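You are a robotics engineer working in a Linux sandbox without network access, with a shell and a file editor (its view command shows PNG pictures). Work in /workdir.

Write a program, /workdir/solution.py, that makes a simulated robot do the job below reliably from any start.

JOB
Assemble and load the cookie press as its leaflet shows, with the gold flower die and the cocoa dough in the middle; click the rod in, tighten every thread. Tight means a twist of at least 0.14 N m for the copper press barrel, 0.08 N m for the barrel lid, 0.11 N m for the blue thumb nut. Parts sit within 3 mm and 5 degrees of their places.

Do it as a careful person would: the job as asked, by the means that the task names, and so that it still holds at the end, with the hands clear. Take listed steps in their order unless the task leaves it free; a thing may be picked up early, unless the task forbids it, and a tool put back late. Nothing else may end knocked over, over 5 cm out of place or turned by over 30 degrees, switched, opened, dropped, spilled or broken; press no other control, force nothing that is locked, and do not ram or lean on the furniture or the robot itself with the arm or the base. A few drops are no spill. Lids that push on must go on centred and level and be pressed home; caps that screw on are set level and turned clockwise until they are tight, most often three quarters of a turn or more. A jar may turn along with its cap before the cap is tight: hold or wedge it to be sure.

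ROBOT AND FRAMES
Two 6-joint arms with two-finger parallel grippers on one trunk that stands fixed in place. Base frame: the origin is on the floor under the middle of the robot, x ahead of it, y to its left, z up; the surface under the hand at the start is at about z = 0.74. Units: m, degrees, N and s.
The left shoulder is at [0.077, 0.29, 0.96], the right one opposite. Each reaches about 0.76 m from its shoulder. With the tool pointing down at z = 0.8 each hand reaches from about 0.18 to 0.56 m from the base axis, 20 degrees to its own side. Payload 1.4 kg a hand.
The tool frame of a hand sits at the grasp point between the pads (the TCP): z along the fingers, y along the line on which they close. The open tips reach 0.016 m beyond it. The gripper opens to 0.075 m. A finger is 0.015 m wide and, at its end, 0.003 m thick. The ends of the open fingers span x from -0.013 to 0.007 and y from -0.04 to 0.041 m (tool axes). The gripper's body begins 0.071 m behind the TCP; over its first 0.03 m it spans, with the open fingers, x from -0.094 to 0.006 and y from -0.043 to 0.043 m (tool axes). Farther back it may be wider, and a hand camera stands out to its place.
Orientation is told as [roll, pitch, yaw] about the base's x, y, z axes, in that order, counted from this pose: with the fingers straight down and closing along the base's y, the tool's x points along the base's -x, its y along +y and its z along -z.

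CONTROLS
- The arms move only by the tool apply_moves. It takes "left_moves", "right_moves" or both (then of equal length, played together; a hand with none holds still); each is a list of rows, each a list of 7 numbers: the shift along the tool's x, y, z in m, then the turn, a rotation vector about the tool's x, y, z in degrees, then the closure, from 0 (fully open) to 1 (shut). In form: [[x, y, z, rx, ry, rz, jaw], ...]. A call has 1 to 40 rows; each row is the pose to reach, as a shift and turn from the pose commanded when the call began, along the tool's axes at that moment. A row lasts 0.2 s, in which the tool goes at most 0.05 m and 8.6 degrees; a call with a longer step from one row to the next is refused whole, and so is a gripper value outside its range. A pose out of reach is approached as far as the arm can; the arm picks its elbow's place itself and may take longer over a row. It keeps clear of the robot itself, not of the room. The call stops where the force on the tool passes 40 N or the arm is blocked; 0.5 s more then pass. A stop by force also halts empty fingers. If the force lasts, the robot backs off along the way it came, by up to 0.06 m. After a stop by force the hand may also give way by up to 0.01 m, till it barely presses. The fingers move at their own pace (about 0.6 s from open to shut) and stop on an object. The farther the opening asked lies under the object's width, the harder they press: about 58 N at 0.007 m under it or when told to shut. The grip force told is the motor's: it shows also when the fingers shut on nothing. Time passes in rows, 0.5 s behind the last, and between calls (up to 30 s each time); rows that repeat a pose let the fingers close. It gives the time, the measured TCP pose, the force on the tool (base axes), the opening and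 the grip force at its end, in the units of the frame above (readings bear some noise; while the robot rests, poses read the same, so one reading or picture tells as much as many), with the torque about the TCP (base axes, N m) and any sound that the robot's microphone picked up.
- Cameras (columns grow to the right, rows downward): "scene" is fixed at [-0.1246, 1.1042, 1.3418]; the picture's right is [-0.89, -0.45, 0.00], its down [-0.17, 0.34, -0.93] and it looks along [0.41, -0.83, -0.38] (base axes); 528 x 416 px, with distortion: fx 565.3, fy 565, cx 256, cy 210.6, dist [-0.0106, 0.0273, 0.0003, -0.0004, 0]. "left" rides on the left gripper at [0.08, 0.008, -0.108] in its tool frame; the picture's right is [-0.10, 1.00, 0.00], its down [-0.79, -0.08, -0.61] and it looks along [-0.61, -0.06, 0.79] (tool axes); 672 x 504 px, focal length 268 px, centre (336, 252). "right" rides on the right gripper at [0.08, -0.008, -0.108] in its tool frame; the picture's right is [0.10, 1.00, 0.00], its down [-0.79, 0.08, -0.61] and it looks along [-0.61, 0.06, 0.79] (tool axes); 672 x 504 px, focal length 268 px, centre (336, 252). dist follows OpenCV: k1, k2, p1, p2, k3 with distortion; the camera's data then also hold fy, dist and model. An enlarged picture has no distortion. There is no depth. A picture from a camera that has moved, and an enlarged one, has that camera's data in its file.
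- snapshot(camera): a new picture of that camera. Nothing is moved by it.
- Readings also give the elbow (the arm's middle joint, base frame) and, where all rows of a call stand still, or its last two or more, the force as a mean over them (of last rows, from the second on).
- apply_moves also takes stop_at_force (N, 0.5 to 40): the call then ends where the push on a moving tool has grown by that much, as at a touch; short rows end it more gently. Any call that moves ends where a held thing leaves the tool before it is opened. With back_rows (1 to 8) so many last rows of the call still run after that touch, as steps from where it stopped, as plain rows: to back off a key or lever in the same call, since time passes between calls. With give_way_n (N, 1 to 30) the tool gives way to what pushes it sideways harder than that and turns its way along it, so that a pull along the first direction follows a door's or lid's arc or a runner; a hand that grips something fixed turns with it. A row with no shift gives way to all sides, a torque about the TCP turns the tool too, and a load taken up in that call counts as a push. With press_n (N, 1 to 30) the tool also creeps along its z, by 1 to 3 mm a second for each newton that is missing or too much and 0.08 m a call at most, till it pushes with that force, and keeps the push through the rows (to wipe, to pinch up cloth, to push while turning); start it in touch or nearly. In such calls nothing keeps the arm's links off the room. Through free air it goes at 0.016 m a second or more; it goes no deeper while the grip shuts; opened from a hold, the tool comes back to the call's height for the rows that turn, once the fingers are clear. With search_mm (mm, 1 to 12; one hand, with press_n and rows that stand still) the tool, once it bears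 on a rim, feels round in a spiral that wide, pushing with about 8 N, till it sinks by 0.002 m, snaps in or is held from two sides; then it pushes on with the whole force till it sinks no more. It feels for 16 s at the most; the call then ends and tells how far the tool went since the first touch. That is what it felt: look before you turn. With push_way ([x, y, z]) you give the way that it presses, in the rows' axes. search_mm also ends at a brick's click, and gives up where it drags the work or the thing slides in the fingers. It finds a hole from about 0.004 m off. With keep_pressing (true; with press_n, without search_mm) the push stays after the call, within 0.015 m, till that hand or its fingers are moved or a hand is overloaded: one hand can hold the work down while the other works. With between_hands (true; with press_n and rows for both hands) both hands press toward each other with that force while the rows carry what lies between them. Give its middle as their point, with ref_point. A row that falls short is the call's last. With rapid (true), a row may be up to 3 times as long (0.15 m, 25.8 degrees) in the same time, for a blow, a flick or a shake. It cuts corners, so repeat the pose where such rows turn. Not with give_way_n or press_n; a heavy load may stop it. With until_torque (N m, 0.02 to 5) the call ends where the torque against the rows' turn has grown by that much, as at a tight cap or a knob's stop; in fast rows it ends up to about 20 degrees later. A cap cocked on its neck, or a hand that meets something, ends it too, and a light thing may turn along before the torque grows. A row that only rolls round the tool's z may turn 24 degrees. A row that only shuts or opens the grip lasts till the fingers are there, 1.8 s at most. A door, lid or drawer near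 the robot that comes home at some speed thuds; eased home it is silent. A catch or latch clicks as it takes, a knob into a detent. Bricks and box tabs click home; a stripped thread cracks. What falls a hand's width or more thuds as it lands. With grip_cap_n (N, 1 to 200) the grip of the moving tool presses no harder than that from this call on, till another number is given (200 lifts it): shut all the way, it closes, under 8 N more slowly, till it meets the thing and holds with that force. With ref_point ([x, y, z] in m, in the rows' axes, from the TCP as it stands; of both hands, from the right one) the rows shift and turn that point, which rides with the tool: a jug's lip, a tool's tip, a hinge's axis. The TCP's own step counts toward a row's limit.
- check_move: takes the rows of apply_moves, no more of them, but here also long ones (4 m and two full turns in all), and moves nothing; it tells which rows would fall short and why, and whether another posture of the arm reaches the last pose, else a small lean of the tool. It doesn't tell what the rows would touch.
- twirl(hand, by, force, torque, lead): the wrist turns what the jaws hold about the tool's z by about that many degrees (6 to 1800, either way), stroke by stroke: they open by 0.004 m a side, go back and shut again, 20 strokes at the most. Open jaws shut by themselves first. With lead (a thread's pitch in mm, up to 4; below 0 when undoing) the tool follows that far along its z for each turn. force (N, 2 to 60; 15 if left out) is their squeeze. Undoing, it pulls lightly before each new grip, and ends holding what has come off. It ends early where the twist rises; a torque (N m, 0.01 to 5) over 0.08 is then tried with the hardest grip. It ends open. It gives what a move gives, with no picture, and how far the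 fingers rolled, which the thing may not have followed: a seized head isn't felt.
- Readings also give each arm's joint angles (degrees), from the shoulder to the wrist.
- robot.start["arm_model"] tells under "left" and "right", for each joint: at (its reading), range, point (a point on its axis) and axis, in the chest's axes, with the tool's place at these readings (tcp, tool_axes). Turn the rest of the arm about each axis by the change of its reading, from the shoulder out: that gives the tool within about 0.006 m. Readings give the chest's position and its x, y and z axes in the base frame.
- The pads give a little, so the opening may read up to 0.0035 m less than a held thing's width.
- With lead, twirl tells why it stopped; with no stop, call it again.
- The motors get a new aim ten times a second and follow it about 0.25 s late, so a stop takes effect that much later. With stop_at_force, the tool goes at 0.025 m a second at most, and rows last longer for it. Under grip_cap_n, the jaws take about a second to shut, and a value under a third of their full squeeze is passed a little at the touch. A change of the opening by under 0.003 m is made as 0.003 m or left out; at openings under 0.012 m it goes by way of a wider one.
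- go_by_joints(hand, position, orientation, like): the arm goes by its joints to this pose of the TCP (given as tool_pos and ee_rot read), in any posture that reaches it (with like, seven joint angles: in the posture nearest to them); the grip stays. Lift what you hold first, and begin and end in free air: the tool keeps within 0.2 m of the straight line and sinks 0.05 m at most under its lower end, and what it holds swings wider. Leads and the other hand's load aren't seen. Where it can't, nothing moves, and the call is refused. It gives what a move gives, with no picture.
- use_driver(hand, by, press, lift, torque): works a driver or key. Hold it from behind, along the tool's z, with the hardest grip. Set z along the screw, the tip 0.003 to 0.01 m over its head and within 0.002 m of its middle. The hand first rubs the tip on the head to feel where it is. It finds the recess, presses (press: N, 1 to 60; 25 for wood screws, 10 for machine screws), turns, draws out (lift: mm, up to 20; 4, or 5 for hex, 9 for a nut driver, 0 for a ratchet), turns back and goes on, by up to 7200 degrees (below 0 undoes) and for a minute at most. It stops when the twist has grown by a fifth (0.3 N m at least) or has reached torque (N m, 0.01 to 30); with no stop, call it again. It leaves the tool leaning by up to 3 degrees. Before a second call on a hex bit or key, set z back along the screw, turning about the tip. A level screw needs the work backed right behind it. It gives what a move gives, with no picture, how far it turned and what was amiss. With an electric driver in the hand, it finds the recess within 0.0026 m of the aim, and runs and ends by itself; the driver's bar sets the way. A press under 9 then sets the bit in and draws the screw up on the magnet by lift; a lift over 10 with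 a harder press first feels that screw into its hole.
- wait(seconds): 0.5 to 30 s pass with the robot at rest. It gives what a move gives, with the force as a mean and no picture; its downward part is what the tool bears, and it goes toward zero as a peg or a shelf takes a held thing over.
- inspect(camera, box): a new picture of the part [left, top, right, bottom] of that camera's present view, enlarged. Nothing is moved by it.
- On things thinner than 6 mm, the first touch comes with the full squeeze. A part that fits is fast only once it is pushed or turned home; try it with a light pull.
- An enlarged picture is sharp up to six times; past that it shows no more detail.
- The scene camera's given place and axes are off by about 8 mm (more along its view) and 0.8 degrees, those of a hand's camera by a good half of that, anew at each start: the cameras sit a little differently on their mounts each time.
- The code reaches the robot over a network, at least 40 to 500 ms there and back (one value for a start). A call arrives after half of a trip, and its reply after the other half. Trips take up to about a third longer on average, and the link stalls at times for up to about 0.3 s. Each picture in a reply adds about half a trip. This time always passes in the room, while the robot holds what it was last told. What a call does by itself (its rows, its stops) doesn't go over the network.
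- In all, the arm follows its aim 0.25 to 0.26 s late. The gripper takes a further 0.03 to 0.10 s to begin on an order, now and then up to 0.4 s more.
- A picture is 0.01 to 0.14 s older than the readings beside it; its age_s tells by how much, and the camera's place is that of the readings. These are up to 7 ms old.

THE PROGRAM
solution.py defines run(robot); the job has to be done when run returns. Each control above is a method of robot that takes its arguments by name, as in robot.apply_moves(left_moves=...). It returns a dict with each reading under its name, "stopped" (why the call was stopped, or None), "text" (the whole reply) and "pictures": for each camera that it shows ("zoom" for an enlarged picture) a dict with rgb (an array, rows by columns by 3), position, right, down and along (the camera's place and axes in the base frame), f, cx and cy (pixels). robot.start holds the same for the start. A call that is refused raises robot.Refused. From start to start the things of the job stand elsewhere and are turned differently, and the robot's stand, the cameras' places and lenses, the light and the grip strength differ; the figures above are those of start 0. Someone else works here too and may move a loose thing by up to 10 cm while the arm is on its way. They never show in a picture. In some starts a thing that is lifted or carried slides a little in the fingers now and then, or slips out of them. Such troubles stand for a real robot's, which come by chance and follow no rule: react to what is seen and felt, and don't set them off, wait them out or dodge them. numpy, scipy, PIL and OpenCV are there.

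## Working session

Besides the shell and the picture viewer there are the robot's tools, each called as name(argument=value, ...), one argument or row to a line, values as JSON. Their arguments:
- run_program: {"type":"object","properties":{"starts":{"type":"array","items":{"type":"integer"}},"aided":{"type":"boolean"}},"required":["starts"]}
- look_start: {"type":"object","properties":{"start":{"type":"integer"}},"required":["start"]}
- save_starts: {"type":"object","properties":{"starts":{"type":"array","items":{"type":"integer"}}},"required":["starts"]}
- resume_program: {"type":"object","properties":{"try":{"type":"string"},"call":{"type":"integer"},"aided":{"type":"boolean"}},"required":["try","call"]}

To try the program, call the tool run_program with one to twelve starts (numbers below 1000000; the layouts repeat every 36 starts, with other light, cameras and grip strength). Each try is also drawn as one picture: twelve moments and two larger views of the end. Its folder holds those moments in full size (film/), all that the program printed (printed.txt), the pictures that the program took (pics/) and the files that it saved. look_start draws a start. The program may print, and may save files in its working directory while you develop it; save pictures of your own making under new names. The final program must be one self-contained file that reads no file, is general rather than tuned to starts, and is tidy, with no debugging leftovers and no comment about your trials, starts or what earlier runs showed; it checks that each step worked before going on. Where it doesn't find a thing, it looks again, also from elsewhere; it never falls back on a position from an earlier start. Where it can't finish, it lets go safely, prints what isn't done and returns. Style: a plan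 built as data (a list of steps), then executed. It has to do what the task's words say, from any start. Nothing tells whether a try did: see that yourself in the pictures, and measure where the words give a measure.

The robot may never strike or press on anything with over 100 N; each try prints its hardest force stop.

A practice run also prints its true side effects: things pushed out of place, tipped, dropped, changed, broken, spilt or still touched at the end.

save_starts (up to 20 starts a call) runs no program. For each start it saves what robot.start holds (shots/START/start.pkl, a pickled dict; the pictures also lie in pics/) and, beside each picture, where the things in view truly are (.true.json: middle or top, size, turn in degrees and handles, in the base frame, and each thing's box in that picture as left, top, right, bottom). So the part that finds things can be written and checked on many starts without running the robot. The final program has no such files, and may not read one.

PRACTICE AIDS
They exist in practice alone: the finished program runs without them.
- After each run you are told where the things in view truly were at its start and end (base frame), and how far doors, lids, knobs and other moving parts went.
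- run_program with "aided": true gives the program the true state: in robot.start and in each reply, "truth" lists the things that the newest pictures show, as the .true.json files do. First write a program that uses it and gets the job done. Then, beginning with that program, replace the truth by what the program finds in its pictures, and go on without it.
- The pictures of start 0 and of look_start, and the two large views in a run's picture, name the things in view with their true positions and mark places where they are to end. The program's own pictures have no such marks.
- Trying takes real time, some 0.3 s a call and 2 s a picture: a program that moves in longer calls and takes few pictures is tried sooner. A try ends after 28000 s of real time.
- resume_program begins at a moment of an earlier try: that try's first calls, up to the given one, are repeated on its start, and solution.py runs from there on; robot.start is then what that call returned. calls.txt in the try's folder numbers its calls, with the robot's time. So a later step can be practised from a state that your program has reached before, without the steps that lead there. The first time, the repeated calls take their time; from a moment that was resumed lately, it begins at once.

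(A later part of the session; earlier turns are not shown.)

```bash
cd /workdir && wc -l src/*.py && cat src/job.py
```

```text
   332 src/arm.py
   290 src/edges.py
   192 src/eyes.py
   182 src/geom.py
   313 src/hands.py
   554 src/job.py
   125 src/parts.py
   230 src/planner.py
    44 src/shapes.py
   108 src/sight.py
   252 src/world.py
  2622 total


# --- The job ----------------------------------------------------------------------------------------------------------

PLAN = [
    ("survey", "table"),
    ("stand", "foot"),
    ("insert", "die"),
    ("insert", "barrel"),
    ("screw", "barrel"),
    ("insert", "honey"),
    ("insert", "cocoa"),
    ("insert", "honey"),
    ("insert", "piston"),
    ("insert", "rod"),
    ("click", "rod"),
    ("insert", "lid"),
    ("screw", "lid"),
    ("inspect", "rod"),
    ("insert", "handle"),
    ("insert", "nut"),
    ("screw", "nut"),
    ("leave", "press"),
]
ATTEMPTS = 10
DOUGH_BED, DOUGH_STEP, ROD_LENGTH = 0.02, 0.0294, 0.094
# Where the hands meet to turn a die over, and the die's pose when turned over.
MEETING, DIE_OVER = np.array([0.4, 0, 0.97]), pose(0.0078 * UP, rot([math.pi, 0, 0]))
# The point of the palm that taps the rod, the jaws' opening meanwhile, its height before and how deep it is aimed.
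PALM_POINT, TAP_OPENING, TAP_FROM = np.array([-0.06, 0, -0.0645]), 0.038, 0.07
TAP_DEPTHS = np.arange(0.013, 0.034, 0.0007)
# How far ahead and aside a part is aimed, one after the other, until it goes in.
AIMS = np.array([(0.3, 0), (1.2, 0), (-0.7, 0), (2, 0), (0.6, 0.8), (0.6, -0.8), (-1.5, 0)]) * 0.0013


def across(tool, ahead, aside):
    """A level shift: square to the line on which the fingers close, and along it."""
    return ahead * np.cross(tool[:3, 1], UP) + aside * tool[:3, 1]


class Job:
    """The steps of the plan. Each can be begun again after trouble."""

    def __init__(self, robot):
        self.world = World(robot)
        self.eyes, self.planner, self.hands = Eyes(self.world), Planner(self.world), Hands(self.world)
        self.worker, self.foot, self.part, self.lost, self.levels = None, None, None, None, {}

    def do(self, action, name):
        """Do one step of the plan, recovering and beginning it again after trouble."""
        trouble = self.part = None
        for _ in range(ATTEMPTS):
            if self.world.heard("crash"):
                raise Trouble("something has broken")
            try:
                if trouble:
                    self.recover(trouble)
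                return getattr(self, action)(name)
            except (Trouble, self.world.robot.Refused) as error:
                print(f"{action} {name}: {error}")
                trouble = error
        raise trouble

    def loose(self, name):
        """The part of that name that is still to be put into the press."""
        unused = (thing for thing in self.world.things if thing.name == name and thing not in self.world.pressed)
        self.part = self.part or next(unused)
        return self.part

    def survey(self, _):
        """Look over the table with both hands' cameras; again from other postures if something is missing."""
        pictures = []
        for arm in self.world.arms:
            at_start = self.world.robot.start["pictures"][arm.side]
            if arm.mount is arm.told_mount and not arm.find_mount(arm.adopt(at_start)):
                arm.find_mount(arm.picture())
        for arm in self.world.arms[::-1]:
            pictures += self.eyes.look_round(arm, SURVEY[arm.side])
        missing = self.eyes.take_stock(pictures)
        if missing:
            for arm in self.world.arms[::-1]:
                pictures += self.eyes.look_round(arm, np.array(SURVEY[arm.side]) + [10, -3, 6, -6, 0, -20])
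            missing = self.eyes.take_stock(pictures)
        if missing:
            raise Trouble("not found: " + ", ".join(missing))

    def carrier(self, thing):
        return next((arm for arm in self.world.arms if arm.held is thing), None)

    def put_aside(self, thing, move):
        if not np.isfinite(move.cost):
            self.make_room(thing)
            raise Lost(thing, "where a hand can get at it")
        self.hands.take(thing, move)
        self.hands.set_down(move.arm, move.end)

    def make_room(self, thing):
        """Clear away a loose part that is too near a thing for a hand to get at it."""
        for other in self.world.loose_round(thing, 0.04):
            move = self.planner.way_off(other, self.worker)
            if np.isfinite(move.cost):
                return self.put_aside(other, move)
        if thing.name == "die":
            self.draw_out(thing)

    def stand(self, name):
        """Put the foot where one hand can work from above and the other reach in from the side."""
        world, planner = self.world, self.planner
        self.foot, world.pressed = world.named(name), []
        self.worker, in_the_way = planner.choose_site()
        for thing in in_the_way:
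            self.put_aside(thing, planner.way_off(thing, self.worker))
        if np.linalg.norm((self.foot.T[:3, 3] - planner.site)[:2]) > 0.012:
            ends = planner.each_arm(planner.handling, self.foot, pose(planner.site))
            move = planner.best_move(self.foot, planner.each_arm(planner.handling, self.foot, self.foot.T), ends)
            if not np.isfinite(move.cost):
                self.put_aside(self.foot, planner.detour(self.foot, self.worker, ends))
                move = planner.best_move(self.foot, planner.each_arm(planner.handling, self.foot, self.foot.T), ends)
            self.put_aside(self.foot, move)
        world.pressed = [self.foot]

    def entries(self, thing):
        """Poses in which a part can go into the press.

        The handle has to fit the square, and leave the rod free to be held."""
        entry = pose(apply(self.foot.T, PARTS[thing.name].entry * UP))
        if thing.name != "handle":
            return entry @ TURNS
        yaws = azimuth(self.world.named("rod").T[:3, 0]) + np.arange(0, 360, 90)
        costs = self.planner.hold(self.worker, self.foot.T[:3, 3], yaws)[0]
        return spun(entry, yaws[costs <= costs.min() + 1])

    def fetch(self, thing):
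        """Take a part in a grasp in which it can go into the press, by way of a free spot if that is easier."""
        planner = self.planner
        ends = planner.each_arm(planner.fitting, thing, self.entries(thing))
        for last in (False, True):
            move = planner.best_move(thing, planner.each_arm(planner.handling, thing, thing.T), ends)
            direct = last or move.cost < 7 or thing.name == "rod"
            aside = Move(np.inf) if direct else planner.detour(thing, self.worker, ends)
            if np.isfinite(move.cost) and move.cost <= aside.cost:
                return self.hands.take(thing, move)
            self.put_aside(thing, aside)

    def turn_over(self, giver):
        """Pass a die that is held upside down to the other hand, which takes it from the other face."""
        die, taker, part, planner = giver.held, self.world.other(giver), PARTS["die"], self.planner
        facing = spun(pose(MEETING), (-40, -20, 0, 20, 40)) @ pose(axes=rot([-giver.sign * math.pi / 2, 0, 0]))
        poses = np.vstack(facing[:, None] @ TURNS)
        grasps = spun(DIE_OVER, (90, -90))[:, None] @ part.grasps
        down = np.min([planner.handling(taker, die, lie)[0] for lie in planner.lies(die, self.worker)], 0)
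        costs = (planner.awkwardness(giver, poses @ inv(die.grip), 0, part.width) + 3 * down[:, None]
                 + planner.awkwardness(taker, poses @ grasps[:, :, None], 0, part.opening))
        if not np.isfinite(costs.min()):
            raise Trouble("the die cannot be turned over as it is held")
        way, lean, turn = np.unravel_index(costs.argmin(), costs.shape)
        self.hands.approach(giver, poses[turn] @ inv(die.grip), 0)
        self.hands.feel(giver)
        self.hands.take_over(taker, grasps[way, lean])
        die.grip = die.grip @ DIE_OVER

    def line_up(self, arm, thing):
        """Look at the press past the held part. Gives the part's poses at its entry and where it is let go."""
        world, hands, part = self.world, self.hands, PARTS[thing.name]
        ends = self.entries(thing)
        over = max(world.top() - ends[0, 2, 3], 0) + 0.008
        tools = ends @ inv(thing.grip)
        costs = self.planner.awkwardness(arm, tools, over, arm.width, [thing] + world.pressed)
        ahead, aside, higher = part.view
        views = np.array([[shifted(tool, (over + up * higher) * UP + across(tool, ahead, side * aside))
                           for up in (1, 0) for side in (1, -1)] for tool in tools])
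        looking = self.planner.awkwardness(arm, views, 0, arm.width, [thing] + world.pressed)
        costs = costs[:, None] + 0.3 * looking + [0, 0, 2, 2]
        if not np.isfinite(costs.min()):
            raise Trouble(f"the {thing.name} cannot be put in as it is held")
        best = np.unravel_index(costs.argmin(), costs.shape)
        hands.approach(arm, views[best], 0)
        hands.feel(arm)
        if thing.name in ("die", "lid", "handle", "nut") and fingertips(inv(thing.grip)) < part.tip - 0.0045:
            raise Trouble(f"the {thing.name} sits too deep in the fingers")
        hands.spot(arm, self.foot, least=0.3)
        axes, target = ends[best[0], :3, :3], self.foot
        if thing.name in ("rod", "lid", "handle", "nut"):
            target = world.named("piston" if thing.name == "rod" else "rod")
            hands.spot(arm, target, LEANING, 0.25)
        if thing.name == "handle":
            self.read_square(arm, target)
            axes = rot(UP * wrap(angle_about(UP, axes[:, 0], target.T[:3, 0]), math.pi / 2)) @ axes
        level = apply(inv(target.T), self.foot.T[:3, 3])[2]
        entry = pose(apply(target.T, (level + max(part.entry, 0.21 * (thing.name == "lid"))) * UP), axes)
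        entry[2, 3] = self.foot.T[2, 3] + part.entry
        base = self.foot if thing.name == "lid" else target
        x, y, _ = apply(base.T, (part.release[0] + (base is target) * level) * UP)
        end = pose([x, y, self.foot.T[2, 3] + part.release[0]], axes)
        arm.slide(shifted(entry, over * UP) @ inv(thing.grip), speed=0.012)
        return entry, end

    def read_square(self, arm, rod):
        """Measure how the square on the rod is turned."""
        picture = self.hands.close_up(arm, Thing("square", rod.T, [SQUARE]), 0.012)
        spread = [0.0003] * 3 + [0.002, 0.002, 0.2]
        fits = [self.world.find(picture, rod, spread, guess=rod.T @ turn, count=1, only=[SQUARE]) for turn in TURNS[:6]]
        fit = max(filter(None, fits), key=lambda fit: fit.support, default=None)
        if fit:
            rod.T = pose(rod.T[:3, 3], fit.T[:3, :3])

    def insert(self, name):
        """Put a part into the press."""
        world, hands, part = self.world, self.hands, PARTS[name]
        thing = self.loose(name)
        if thing in world.pressed:
            return
        if not self.carrier(thing):
            self.fetch(thing)
        arm = self.carrier(thing)
        if name == "die" and hands.upside_down(arm):
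            self.turn_over(arm)
            raise Trouble("the die lay upside down and has to be taken anew")
        for ahead, aside in AIMS:
            end = self.offer(arm, -ahead if name == "nut" else ahead, aside)
            if self.entered(arm):
                break
            hands.rise(arm, world.top() + 0.008 - world.pose_of(thing)[2, 3])
        else:
            raise Trouble(f"the {name} does not go in")
        hands.let_go(arm, 0.03 if name == "piston" else min(part.opening + 0.006, 0.075))
        thing.T = pose([*end[:2, 3], self.foot.T[2, 3] + self.rest_height(thing)], end[:3, :3])
        lowest = apply(arm.tool, [0, 0, 0.016])[2]
        hands.rise(arm, max(world.top(), thing.corners()[:, 2].max()) + 0.012 - lowest)
        if not self.seated(thing, arm):
            raise Lost(thing, "in its place")

    def offer(self, arm, ahead, aside):
        """Centre the held part over the press by sight, a little ahead and aside, and lower it. Gives its goal."""
        hands, thing = self.hands, arm.held
        entry, end = self.line_up(arm, thing)
        shift = across(arm.tool, ahead, aside)
        hands.bring(arm, shifted(entry, shift + 0.003 * UP))
        for _ in range(3):
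            shift += hands.sight(arm)
            miss = (self.world.pose_of(thing) - shifted(entry, shift))[:3, 3]
            if np.linalg.norm(miss * [1, 1, 0.3]) < 0.0008:
                break
            hands.bring(arm, shifted(entry, shift), 0.0006)
        step = 0.002 if thing.name in ("rod", "handle", "nut") else 0.003
        hands.lower(arm, shifted(entry, shift), shifted(end, shift), step)
        return end

    def entered(self, arm):
        """Whether the held part is far enough in to be let go.

        The foot's mouth is shallow, so there it has to look centred too. Dough that meets the rim swings unfelt."""
        name, shallow = arm.held.name, arm.held.name in ("die", "barrel")
        if shallow:
            self.hands.sight(arm)
        elif PARTS[name].force is None:
            self.hands.feel(arm)
            if tilt(self.world.pose_of(arm.held)) > 8:
                raise Trouble("the dough has caught on the barrel's rim")
        at = (self.world.pose_of(arm.held) - self.foot.T)[:3, 3]
        if at[2] < PARTS[name].release[1] and not (shallow and np.linalg.norm(at[:2]) > 0.002):
            return True
        return name in THREADS and self.caught(arm)

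    def seated(self, thing, arm=None):
        return self.in_place(thing, arm) or thing.name == "die" and self.prod(thing)

    def point_at(self, point, ignore):
        """Bring the shut fingers of a hand over a point. Gives the arm, and its pose with their tips there."""
        tools = np.vstack(pose(point) @ TURNS @ top_grasps(0, (0, 20, 34))[:, None])
        costs = np.array(self.planner.each_arm(self.planner.awkwardness, tools, 0.03, 0, ignore))
        if not np.isfinite(costs.min()):
            raise Trouble("neither hand can reach the die")
        which, best = np.unravel_index(costs.argmin(), costs.shape)
        self.hands.approach(self.world.arms[which], tools[best], 0.035, 0.001)
        return self.world.arms[which], tools[best]

    def draw_out(self, die):
        """Pull, with a fingertip in it, a die that lies too close to something to be taken."""
        place = np.r_[die.middle()[:2], TABLE + 0.008]
        arm, tool = self.point_at(place, [die, self.world.named("die holder")])
        way = self.planner.free_way(arm, die, 0.045)
        arm.slide(tool, speed=0.003)
        arm.slide(shifted(tool, way - 0.004 * UP), speed=0.004)
        self.hands.rise(arm, 0.04)

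    def prod(self, die):
        """Push down, with the shut fingers, a die that hangs aslant in the foot. Tells whether it is in place then."""
        hands = self.hands
        arm, tool = self.point_at(apply(self.foot.T, PARTS["die"].rest * UP), [die, self.foot])
        tool = shifted(tool, -self.foot.T[:3, 3])
        hands.spot(arm, self.foot, least=0.3)
        arm.slide(shifted(tool, self.foot.T[:3, 3] + 0.022 * UP), within=0.0015)
        arm.slide(shifted(tool, self.foot.T[:3, 3]), speed=0.003)
        hands.rise(arm, 0.03)
        return self.in_place(die)

    def caught(self, arm):
        """Lift a little to see if the held part's thread has taken, so that the press comes along; then set it back."""
        world, hands, foot = self.world, self.hands, self.foot
        low, before = world.pose_of(arm.held), arm.tool
        hands.rise(arm, 0.012)
        lifted = arm.tool
        if arm.held.name == "barrel":
            arm.slide(shifted(lifted, self.planner.free_way(arm, foot, 0.028)))
        picture = hands.close_up(arm, foot, 0.02)
        guesses = foot.T, arm.tool @ inv(before) @ foot.T
        fits = [hands.find_press(picture, T, NEARBY * [0.8, 0.8, 0.6, 3, 3, 1]) for T in guesses]
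        left, carried = [fit.merit if fit else 0 for fit in fits]
        arm.slide(lifted)
        if carried < max(left, 0.3):
            return False
        hands.lower(arm, world.pose_of(arm.held), shifted(low, -0.005 * UP), 0.003)
        return True

    def rest_height(self, thing):
        doughs = sum(PARTS[other.name].force is None for other in self.world.pressed)
        return PARTS[thing.name].rest or DOUGH_BED + DOUGH_STEP * doughs

    def peer(self, aside, turn):
        """Bring the working hand's camera over the press, at a distance from its axis."""
        arm, axis = self.worker, self.foot.T[:3, 3] * [1, 1, 0]
        yaws = azimuth(axis - arm.base) + turn + np.arange(-30, 31, 15)
        height = (self.world.top() + 0.035) * UP
        tools = np.array([pose(axis + (0.08 - aside) * heading(yaw) + height, hand_axes(yaw, -lean))
                          for yaw in yaws for lean in (0, 15, 30)])
        costs = self.planner.awkwardness(arm, tools, 0, 0.075)
        if np.isfinite(costs.min()):
            self.hands.approach(arm, tools[costs.argmin()], 0, 0.075)
        return arm

    def in_place(self, thing, arm=None):
        """Look, if need be from several sides, whether a part lies where it should in the press.

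        If so, it counts as a part of the press from now on."""
        world, brittle, before = self.world, PARTS[thing.name].force is None, thing.T
        world.pressed.append(thing)
        height = self.rest_height(thing) - DOUGH_STEP * brittle
        thing.T = upright(before, apply(self.foot.T, height * UP))
        views = [(0.012, 0), (0.012, 60), (0.012, -60)] if brittle else [(0.07, 0), (0.07, 70), (0.05, -70)]
        for view in ([None] if arm and not brittle else []) + views:
            eye = self.peer(*view) if view else arm
            try:
                self.hands.spot(eye, self.foot, least=0.3)
                self.hands.spot(eye, thing, PERCHED, 0.5 if brittle else 0.35)
            except Lost:
                continue
            at = inv(self.foot.T) @ thing.T
            play, lean = (0.008, 9) if brittle else (0.0045, 4.5)
            if abs(at[2, 3] - height) < play and np.linalg.norm(at[:2, 3]) < 0.004 and tilt(at) < lean:
                return True
        world.pressed.remove(thing)
        return False

    def click(self, name):
        """Tap the rod home with the palm, a little deeper each time; a lasting push would crush the dough."""
        world, hands, arm = self.world, self.hands, self.worker
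        rod = world.named(name)
        if not world.heard("snap"):
            tools = pose(apply(rod.T, ROD_LENGTH * UP)) @ TURNS @ pose(axes=FINGERS_DOWN) @ pose(-PALM_POINT)
            costs = self.planner.awkwardness(arm, tools, TAP_FROM, TAP_OPENING, world.pressed)
            if not np.isfinite(costs.min()):
                raise Trouble("the hand cannot get over the rod")
            hands.approach(arm, tools[costs.argmin()], TAP_FROM, TAP_OPENING)
            hands.spot(arm, self.foot, least=0.3)
            hands.spot(arm, rod, PERCHED, 0.3)
            x, y, _ = apply(rod.T, ROD_LENGTH * UP)
            touch = pose([x, y, self.foot.T[2, 3] + PARTS[name].rest + ROD_LENGTH], tools[costs.argmin(), :3, :3])
            arm.slide(shifted(touch, TAP_FROM * UP) @ pose(-PALM_POINT), within=0.0015, point=PALM_POINT, rise=1)
            arm.relax()
            over = arm.chain.forward(arm.aim + arm.offsets)
            for depth in TAP_DEPTHS:
                arm.flick(shifted(over, -(TAP_FROM + depth) * UP))
                if arm.stopped or world.heard("snap") or world.heard("crash"):
                    break
            hands.rise(arm, max(touch[2, 3] + TAP_FROM - apply(arm.tool, PALM_POINT)[2], 0))
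        if not world.heard("snap"):
            raise Trouble("the rod did not click")
        rod.T = shifted(rod.T, -0.002 * UP)

    def inspect(self, name):
        """See how the square on the rod is turned, so that the handle can be taken to match."""
        arm, rod = self.peer(0.07, 0), self.world.named(name)
        self.hands.spot(arm, self.foot, least=0.3)
        self.hands.spot(arm, rod, LEANING, 0.25)
        self.read_square(arm, rod)

    def hold_rod(self):
        """Take hold of the rod under the handle with the other hand, so that it cannot turn with the nut.

        Should the rod slip as the nut gets tight, the handle comes round against the fingers and stops it."""
        world, hands, holder = self.world, self.hands, self.world.other(self.worker)
        (cost,), (tool,) = self.planner.hold(self.worker, self.foot.T[:3, 3], [azimuth(world.named("handle").T[:3, 0])])
        if not np.isfinite(cost):
            raise Trouble("the other hand cannot reach the rod")
        hold = shifted(tool, -self.foot.T[:3, 3])
        hands.approach(holder, tool @ pose([0, 0, -HOLD_WAY]), 0, PARTS["rod"].opening)
        for back, spread in ((0.025, 1.3 * ON_TABLE), (0, NEARBY)):
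            hands.spot(holder, self.foot, spread, 0.3)
            holder.slide(shifted(hold, self.foot.T[:3, 3]) @ pose([0, 0, -back]), within=0.001 + back / 10, point=PAD)
        holder.anchored = True
        hands.shut(holder, world.named("rod"), FULL_GRIP)
        return holder.q

    def release_rod(self):
        holder = self.world.other(self.worker)
        if holder.anchored:
            holder.set_jaw(PARTS["rod"].opening)
            holder.slide(holder.tool @ pose([0, 0, -HOLD_WAY]))
            holder.anchored = False

    def screw(self, name):
        """Run a part down its thread stroke by stroke and tighten it, pushing so that the foot cannot turn along."""
        world, hands, arm = self.world, self.hands, self.worker
        thing, part, thread = world.named(name), PARTS[name], THREADS[name]
        other = self.hold_rod() if name == "nut" else None
        yaws = self.planner.sweep(arm, thing, thing.T[:3, 3], other)
        if len(yaws) < 8:
            raise Trouble(f"there is no room to turn the {name}")
        grasps = spun(np.eye(4), yaws) @ thread.grasp
        tools = pose(thing.T[:3, 3] + 0.026 * UP) @ grasps
        best = self.planner.awkwardness(arm, tools, 0, part.opening, world.pressed).argmin()
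        above, grasp = tools[best], grasps[best]
        hands.approach(arm, above, 0, part.opening)
        self.levels.setdefault(name, self.level(arm, thing))
        arm.slide(pose(thing.T[:3, 3]) @ grasp)
        self.tighten(arm, thing, yaws)
        hands.rise(arm, above[2, 3] - arm.tool[2, 3])
        arm.slide(above, speed=0.02)
        self.release_rod()
        if self.levels[name] - self.level(arm, thing) < part.rest - thread.seat - 0.0025:
            raise Trouble(f"the {name} is not screwed home")
        thing.T = self.foot.T @ pose(thread.seat * UP)
        if name != "nut":
            self.foot.body.append((thing.body[0][0], pose(thread.seat * UP)))
            world.things.remove(thing)
            world.pressed.remove(thing)

    def tighten(self, arm, thing, yaws):
        """Turn in long strokes within a range of yaws, then in short steps until the twist is that of its thread."""
        hands, thread = self.hands, THREADS[thing.name]
        sweep, stiff, tight = yaws[0] - yaws[-1], False, False
        while not tight:
            left = 360 * thread.turns - 40 - thing.screwed
            if left < -400:
                raise Trouble(f"the {thing.name} does not get tight")
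            freely = left > 20 and not stiff
            stroke = min(left if freely else 70, sweep)
            grip = hands.turn_to(arm, thing, yaws[0] - (sweep - stroke) / 2)
            if freely:
                angles = np.linspace(0, stroke, int(stroke / (45 if thread.push else 110)) + 2)[1:]
                stiff = hands.twist(arm, thing, grip, angles, thread.push, 0.6 * thread.twist) is not None
            else:
                twist = hands.twist(arm, thing, grip, np.arange(5, stroke + 1, 5), 1.3 * thread.push, thread.twist)
                stiff, tight = False, twist is not None and twist > thread.twist
            arm.set_jaw(PARTS[thing.name].opening)

    def level(self, arm, thing):
        """Measure how high a part sits on the press."""
        self.hands.spot(arm, self.foot, least=0.3)
        self.hands.spot(arm, thing, PERCHED, 0.3)
        return (inv(self.foot.T) @ thing.T)[2, 3]

    def leave(self, _):
        for arm in self.world.arms:
            self.world.park(arm)

    def recover(self, trouble):
        """Get the hands clear, look for what is lost, and put down what is held, to be taken anew."""
        world, hands = self.world, self.hands
        lost = self.lost = trouble.thing if isinstance(trouble, Lost) else self.lost
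        for arm in sorted(world.arms, key=lambda arm: arm.anchored):
            if arm.anchored:
                self.release_rod()
                continue
            if arm.held and not hands.holds(arm):
                lost = self.lost = arm.held
                hands.let_go(arm, PARTS[lost.name].opening)
                lost.T = shifted(lost.T, (TABLE - lost.corners()[:, 2].min()) * UP)
            elif not arm.held and arm.jaw > 0.99:
                arm.set_jaw(min(arm.width + 0.016, 0.075))
            load = arm.held.corners(world.pose_of(arm.held))[:, 2] if arm.held else []
            low = min([apply(arm.tool, [0, 0, 0.016])[2], *load])
            near = world.pressed and np.linalg.norm((arm.tool - self.foot.T)[:2, 3]) < 0.07
            if low < (world.top() + 0.008 if near else TABLE + 0.05):
                hands.rise(arm, (world.top() + 0.012 if near else TABLE + 0.055) - low)
        for arm in world.arms:
            if arm.held is lost is not None:
                self.release_unseen(arm)
        if lost:
            self.find_again(lost)
            self.lost = None
        for arm in world.arms:
            if arm.held and arm.held.name != "rod":
                self.put_back(arm)

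    def release_unseen(self, arm):
        """Open the fingers on a part that no longer shows between them, low over a free spot in case it is there."""
        thing, last = arm.held, self.world.pose_of(arm.held)
        try:
            self.put_back(arm)
        except Lost:
            thing.T = shifted(last, (TABLE - last[2, 3]) * UP)
        if arm.held:
            self.hands.let_go(arm, PARTS[thing.name].opening)

    def put_back(self, arm):
        """Put the held part down on a free spot, if the hand can reach one."""
        thing = arm.held
        lies = np.array([T @ turn for T in self.planner.lies(thing, self.worker) for turn in TURNS])
        if not len(lies):
            return
        tools = lies @ inv(thing.grip)
        lifts = overhang(tools)
        tools[:, 2, 3] += lifts
        costs = self.planner.awkwardness(arm, tools, PARTS[thing.name].rise, opening_for(thing)) + 500 * lifts
        if np.isfinite(costs.min()):
            self.hands.set_down(arm, lies[costs.argmin()])

    def find_again(self, thing):
        """Look for a part that was moved or has fallen; it may have fallen into its place."""
        world = self.world
        if thing in world.pressed:
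            self.eyes.look_for(self.foot)
        elif thing is self.part and world.on_press(thing.middle(), 0.07) and self.seated(thing):
            return
        elif thing.name == "rod":
            holder = world.named("rod holder")
            if self.eyes.look_for(holder):
                thing.T = shifted(holder.T, 0.008 * UP)
        elif not self.eyes.look_for(thing) and not world.on_press(thing.middle()):
            raise Lost(thing, "to be seen anywhere")

    def give_up(self):
        """Leave nothing in the hands, and the hands clear."""
        self.lost = None
        for step in (lambda: self.recover(Trouble()), lambda: self.leave(None)):
            try:
                step()
            except Exception as error:
                print(f"while letting go: {error}")


def run(robot):
    """Carry out the plan; where a step cannot be done, let go and tell what is left."""
    job = Job(robot)
    for count, (action, name) in enumerate(PLAN):
        try:
            job.do(action, name)
        except Exception as error:
            job.give_up()
            print(f"Stopped: {error}. Not done: " + ", ".join(" ".join(step) for step in PLAN[count:]))
            return
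    print("The cookie press is assembled and loaded.")
```

```bash
cd /workdir && cat src/hands.py
```

```text
# --- Handling a part --------------------------------------------------------------------------------------------------

# How far a thing may be from where it is expected: along and about three axes.
ON_TABLE = np.array([0.004, 0.004, 0.002, 0.004, 0.004, 0.004])
NEARBY = np.array([0.0015, 0.0015, 0.0015, 0.004, 0.004, 0.004])
UNDER_HAND = np.array([0.0015, 0.0015, 0.0006, 0.001, 0.001, 0.001])
PERCHED = np.array([0.002, 0.002, 0.003, 0.03, 0.03, 0.004])
LEANING = np.array([0.0015, 0.0015, 0.001, 0.015, 0.015, 0.3])
ASKEW = np.array([0.004, 0.004, 0.005, 0.15, 0.15, 0.05])
IN_HAND = np.array([0.002, 0.0006, 0.002, 0.012, 0.03, 0.01])
SLIPPED = np.array([0.008, 0.002, 0.008, 0.03, 0.15, 0.03])
PAD = np.array([0, 0, 0.012])


def upright(T, position):
    return pose(position, rot(swing(T[:3, 2], UP)) @ T[:3, :3])


def tilt(T):
    return math.degrees(math.acos(min(T[2, 2], 1)))


def fingertips(tools):
    """The height of the fingers' lowest corner at tool poses."""
    return carried(tools, FINGER[:4] / 1000)[..., 2].min(-1)


def overhang(tools):
    """How far the hand has to stay above tool poses, lest the fingers touch the table first."""
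    return np.clip(TABLE + 0.002 - fingertips(tools), 0, 0.012)


class Hands:
    """Looking closely, taking, carrying, setting down and turning."""

    def __init__(self, world):
        self.world = world

    def close_up(self, arm, thing, margin):
        corners = thing.corners(self.world.pose_of(thing))
        return arm.picture(corners + margin * unit(corners - corners.mean(0)))

    def spot(self, arm, thing, spread=ON_TABLE, least=0.4):
        """Measure where a thing stands. A lying barrel is also tried end for end, and any loose part as leaning."""
        guesses, fits = [thing.T], []
        if thing.name == "handle" or tilt(thing.T) > 45:
            spread = np.r_[spread[:5], 12 * spread[5]]
        if thing.name == "barrel" and tilt(thing.T) > 45:
            guesses.append(turned(thing.T, math.pi * UP, thing.middle()))
        for wider in (1, 2.5):
            picture = self.close_up(arm, thing, 2.5 * wider * spread[0])
            widened = spread * [wider, wider, 1, 1, 1, 1]
            fits += [self.world.find(picture, thing, widened, guess=guess) for guess in guesses]
            fit = best_of(fits)
            if fit and fit.support > 0.6:
                break
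        else:
            fit = thing not in self.world.pressed and self.leaning(picture, thing) or fit
        if fit is None or fit.support < least:
            raise Lost(thing, "where it was")
        if thing.name == "foot":
            # From afar a picture tells the distance less well than the table's height does.
            sight = fit.T[:3, 3] - picture.T[:3, 3]
            fit.T[:3, 3] += (TABLE - fit.T[2, 3]) * sight / sight[2] / (1 + 0.12 / (sight @ sight))
        self.world.move(thing, fit.T)

    def leaning(self, picture, thing):
        """Fit a part that has come to lean on something. Gives only a good fit."""
        guesses = [turned(thing.T, 0.4 * heading(angle), thing.middle()) for angle in range(0, 360, 45)]
        guesses = [shifted(T, (thing.corners()[:, 2].min() - thing.corners(T)[:, 2].min()) * UP) for T in guesses]
        fit = best_of(self.world.find(picture, thing, ASKEW, guess=T, count=2) for T in guesses)
        return fit if fit and fit.support > 0.72 else None

    def holds(self, arm):
        return arm.spans(PARTS[arm.held.name].width, 0.006)

    def feel(self, arm, margin=0.008):
        """Measure how the held part lies in the fingers; gives the picture.

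        Only the picture tells whether a brittle part is still there."""
        thing, brittle = arm.held, PARTS[arm.held.name].force is None
        if not self.holds(arm):
            raise Lost(thing, "in the fingers")
        picture = self.close_up(arm, thing, margin)
        fit = self.world.find(picture, thing, IN_HAND, arm.tool[:3, :3])
        if fit is None or fit.support < (0.65 if brittle else 0.5):
            fit = best_of([fit, self.world.find(picture, thing, SLIPPED, arm.tool[:3, :3], count=8)])
        near = fit and np.linalg.norm(thing.middle(fit.T) - thing.middle()) < 0.016
        if fit and fit.support > (0.25 if near else 1 if brittle else 0.6):
            thing.grip = inv(arm.tool) @ fit.T
        elif brittle:
            raise Lost(thing, "in the fingers")
        if thing.name == "rod":
            self.feel_rod(arm, picture)
        return picture

    def feel_rod(self, arm, picture):
        """Note if the held rod has slid along its length.

        Its shaft looks the same then, but is smooth only up to three sharp steps."""
        rod, drops = arm.held, np.arange(-0.008, 0.042, 0.0005)
        T = inv(picture.T) @ self.world.pose_of(rod)
        front = unit(inv(T)[:3, 3] * [1, 1, 0])

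        def sharpness(radius, height):
            points = [radius * front + side * np.cross(UP, front) + np.outer(height + end - drops, UP)
                      for end in (-0.0006, 0.0006) for side in (-0.0012, 0, 0.0012)]
            colours = picture.sample(picture.smooth(), picture.project(apply(T, np.array(points)))) + 15
            step = np.linalg.norm(np.log(colours[:3].mean(0) / colours[3:].mean(0)), axis=-1)
            return step / (step + 0.5)

        steps = np.array([2 * sharpness(0.005, 0.0719), sharpness(0.004, 0.082), sharpness(0.0023, 0.094)])
        shaft = np.max([sharpness(0.005, height) for height in np.arange(0.045, 0.07, 0.001)], 0)
        score = (steps + 2 * ndimage.maximum_filter1d(steps, 5)).sum(0) / 3 - 2 * shaft
        if score.max() > 1.2 and abs(drops[score.argmax()]) > 0.002:
            rod.grip = rod.grip @ pose(-drops[score.argmax()] * UP)
            fit = self.world.find(picture, rod, IN_HAND * 0.5, arm.tool[:3, :3], count=1)
            rod.grip = inv(arm.tool) @ fit.T if fit else rod.grip

    def upside_down(self, arm):
        """Whether the floor of the held die is uppermost, to judge by the height at which its holes show."""
        picture = self.feel(arm)
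        T, spread = inv(picture.T) @ self.world.pose_of(arm.held), [0.0003] * 3 + [0.002, 0.002, 0.2]
        low, high = [best_of(locate(picture, [(HOLES, at)], T @ turn, T, spread, count=1) for turn in TURNS[:4])
                     for at in (np.eye(4), pose(0.0049 * UP))]
        return bool(high) and high.merit > max(0.45, low.merit if low else 0)

    def find_press(self, picture, T, spread):
        """Fit the press with its foot near T. Through a held barrel, the die's holes show best."""
        world, press = self.world, self.world.press()
        fits = [world.find(picture, press, spread, guess=T, count=2)]
        if picture.arm.held.name == "barrel":
            press.body = [(HOLES, pose(PARTS["die"].rest * UP))]
            fits += [world.find(picture, press, [*spread[:5], 0.2], guess=T @ turn, count=1) for turn in TURNS[:4]]
        return best_of(fit for fit in fits if fit and fit.seen > 0.03)

    def sight(self, arm):
        """Measure the held part and the press under it in one picture. Gives how far off the press was thought.

        Under the nut there shows little but the handle, whose play makes it no guide."""
        foot = self.world.pressed[0]
        fit = self.find_press(self.feel(arm, 0.018), foot.T, UNDER_HAND)
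        if fit and fit.support < 0.25 and fit.seen > 0.1:
            raise Lost(foot, "under the hand")
        if fit is None or fit.support < 0.55 or arm.held.name == "nut":
            return np.zeros(3)
        level = (arm.held.T - foot.T)[2, 3] * UP
        shift = apply(fit.T, level) - apply(foot.T, level)
        self.world.move(foot, shifted(foot.T, shift))
        return shift

    def approach(self, arm, goal, rise, opening=None):
        """Go to a pose that much above the goal, with the other hand out of the way."""
        if not self.world.other(arm).anchored:
            self.world.park(self.world.other(arm))
        if opening:
            arm.open_on_the_way(opening)
        self.world.travel(arm, shifted(goal, rise * UP))

    def rise(self, arm, height):
        """Go straight up, or as steeply as the arm's reach allows."""
        inward = unit((arm.base - arm.tool[:3, 3]) * [1, 1, 0])
        slopes = (1, 0), (0.8, 0), (1, 0.15), (1, 0.3), (1, -0.3), (1, 0.6), (1, 1), (0.5, 0)
        goals = np.array([shifted(arm.tool, height * (up * UP + back * inward)) for up, back in slopes])
        arm.slide(goals[np.argmax(np.minimum(arm.chain.solve(goals)[1], 0.015))], speed=0.012)

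    def shut(self, arm, thing, force):
        """Close the fingers on a part; gives its pose in the hand."""
        part = PARTS[thing.name]
        if force:
            arm.set_jaw(0, force)
        else:
            arm.pinch(part.width)
        if not (arm.spans(part.width, 0.004) or arm.rest().spans(part.width, 0.004)):
            arm.set_jaw(opening_for(thing))
            raise Lost(thing, "between the fingers")
        grip = inv(arm.tool) @ thing.T
        return shifted(grip, [0, -apply(grip, apply(inv(grip), PAD) * UP)[1], 0])

    def take(self, thing, move):
        """Take a part and lift it clear."""
        arm, part = move.arm, PARTS[thing.name]
        self.approach(arm, move.start @ move.grasp, part.rise, opening_for(thing))
        planned = inv(thing.T) @ move.start
        for spread in (ON_TABLE, NEARBY):
            before, place = thing.T, thing.middle()
            try:
                self.spot(arm, thing, np.maximum(spread, PERCHED) if self.world.on_press(thing.middle()) else spread)
            except Lost:
                if spread is ON_TABLE:
                    raise
            if gap(before, thing.T)[1] > 25 or abs(tilt(before) - tilt(thing.T)) > 10:
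                raise Trouble(f"the {thing.name} lies another way than was thought")
            if np.linalg.norm(thing.middle() - place) > 0.01:
                raise Trouble(f"the {thing.name} lies elsewhere than was thought")
            arm.slide(thing.T @ planned @ move.grasp, within=0.0009, point=PAD)
        thing.T = thing.T @ planned
        arm.relax()
        arm.slide(thing.T @ move.grasp, within=0.0022, point=PAD, rise=0.8)
        thing.grip, arm.held = self.shut(arm, thing, part.force), thing
        self.rise(arm, part.rise)
        height = self.world.pose_of(thing)[2, 3]
        self.feel(arm)
        sunk = height - self.world.pose_of(thing)[2, 3]
        if sunk > 0.008:
            self.rise(arm, sunk)

    def bring(self, arm, T, within=None):
        """Take the held part straight to a pose."""
        arm.slide(T @ inv(arm.held.grip), within, arm.held.grip[:3, 3])

    def lower(self, arm, start, end, step):
        """Take the held part down in steps until it bears on something. Joints that hardly have to move stay still."""
        thing, forces = arm.held, [arm.force[2]]
        offset = arm.q - arm.line(start @ inv(thing.grip))[-1]
        for share in np.linspace(0, 1, int((start[2, 3] - end[2, 3]) / step + 0.5) + 1)[1:]:
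            goal = between(start, end, share)
            q = arm.line(goal @ inv(thing.grip))[-1] + offset
            arm.follow([np.where(np.abs(q - arm.q) > SLACK, q, arm.q)], 0.003, learn=False)
            arm.expect_free()
            height = self.world.pose_of(thing)[2, 3]
            lag, felt = height - goal[2, 3], arm.force[2] - np.median(forces)
            if lag > 0.007 or height < start[2, 3] - 0.002 and (lag > 0.004 or lag + felt / 1000 > 0.0045):
                break
            forces.append(arm.force[2])
        arm.relax()

    def let_go(self, arm, opening):
        thing = arm.held
        self.world.pose_of(thing)
        arm.set_jaw(opening)
        arm.held = thing.grip = None

    def set_down(self, arm, T):
        """Put the held part on the table."""
        thing, part = arm.held, PARTS[arm.held.name]
        self.approach(arm, T @ inv(thing.grip), part.rise)
        if part.force:
            self.feel(arm)
        above = shifted(T, (0.006 + overhang(T @ inv(thing.grip))) * UP)
        self.bring(arm, above, 0.002)
        self.lower(arm, above, shifted(above, -0.015 * UP), 0.003)
        self.let_go(arm, part.opening)
        thing.T = pose([*thing.T[:2, 3], T[2, 3]], T[:3, :3])
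        self.rise(arm, part.rise)
        self.spot(arm, thing)

    def take_over(self, taker, grasp):
        """Take a part out of the other hand, coming along the fingers."""
        giver = self.world.other(taker)
        thing, part, away = giver.held, PARTS[giver.held.name], pose([0, 0, -HOLD_WAY])
        taker.open_on_the_way(part.opening)
        self.world.travel(taker, self.world.pose_of(thing) @ grasp @ away)
        try:
            for back, spread in ((0.025, 0.006), (0.008, 0.002), (0, 0.001)):
                fit = self.world.find(self.close_up(taker, thing, 0.02), thing, [spread] * 3 + [6 * spread] * 3)
                if fit is None or fit.support < 0.45:
                    raise Trouble(f"the {thing.name} does not show in the other hand")
                thing.grip = inv(giver.tool) @ fit.T
                taker.slide(fit.T @ grasp @ pose([0, 0, -back]), within=0.0009 + back / 10, point=PAD, rise=1)
            self.world.pose_of(thing)
            thing.grip = self.shut(taker, thing, part.force)
            giver.held, taker.held = None, thing
            giver.set_jaw(part.opening)
        finally:
            empty = giver if taker.held else taker
            empty.slide(empty.tool @ away)

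    def turn_to(self, arm, thing, yaw):
        """Swing the open hand round a part on the press to a yaw and shut it. Gives the part's pose in the hand."""
        grasp, point = THREADS[thing.name].grasp, thing.T[:3, 3]
        outward = azimuth(point - arm.base)
        now = outward + wrap(rpy(arm.tool[:3, :3])[2] - outward, 360)
        if abs(now - yaw) > 5:
            path = spun(pose(point), np.linspace(now, yaw, int(abs(now - yaw) / 3) + 2)[1:]) @ grasp
            arm.follow(arm.chain.solve(path)[0], 0.06, steady=True, rapid=True)
            arm.expect_free()
        self.spot(arm, thing, NEARBY, 0.3)
        thing.T = spun(pose(thing.T[:3, 3]), [yaw])[0]
        arm.slide(thing.T @ grasp, within=0.0012, point=PAD)
        return self.shut(arm, thing, THREADS[thing.name].force)

    def twist(self, arm, thing, grip, angles, push, limit):
        """Turn a part clockwise to each of the angles, pushing the harder the more it resists.

        Gives the twist if that passed the limit or the press began to shift, else None."""
        start, pitch = thing.T, THREADS[thing.name].pitch

        def path(a, b):
            angles = np.linspace(a, b, int(abs(b - a) / 3) + 2)[1:]
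            parts = [shifted(T, -pitch * angle / 360 * UP) for T, angle in zip(spun(start, -angles), angles)]
            return arm.chain.solve(np.array(parts) @ inv(grip))[0]

        gone, twist, ended = 0.0, 0.0, False
        if push:
            arm.follow(path(0, 0), 0.02, steady=True, push=push)
        for angle in angles:
            push = min(push * (1.15 if twist > 0.6 * limit else 1), 26)
            arm.follow(path(gone, angle), 0.03 if push else 0.05, steady=True, push=push, rapid=not push)
            arm.expect_free()
            gone, twist, now = angle, arm.torque[2], arm.tool @ grip
            if twist > limit:
                twist = (twist + arm.rest().torque[2]) / 2
            ended = twist > limit or np.linalg.norm((now - start)[:2, 3]) > 0.005 or tilt(now) > 3
            if ended:
                break
        gone -= wrap(math.degrees(angle_about(UP, start[:3, 0], now[:3, 0])) + gone, 360)
        if push or ended:
            arm.follow(path(gone, gone), 0.02, steady=True, push=push / 2)
        thing.T, thing.screwed = shifted(start, -pitch * gone / 360 * UP), thing.screwed + gone
        return twist if ended else None
```

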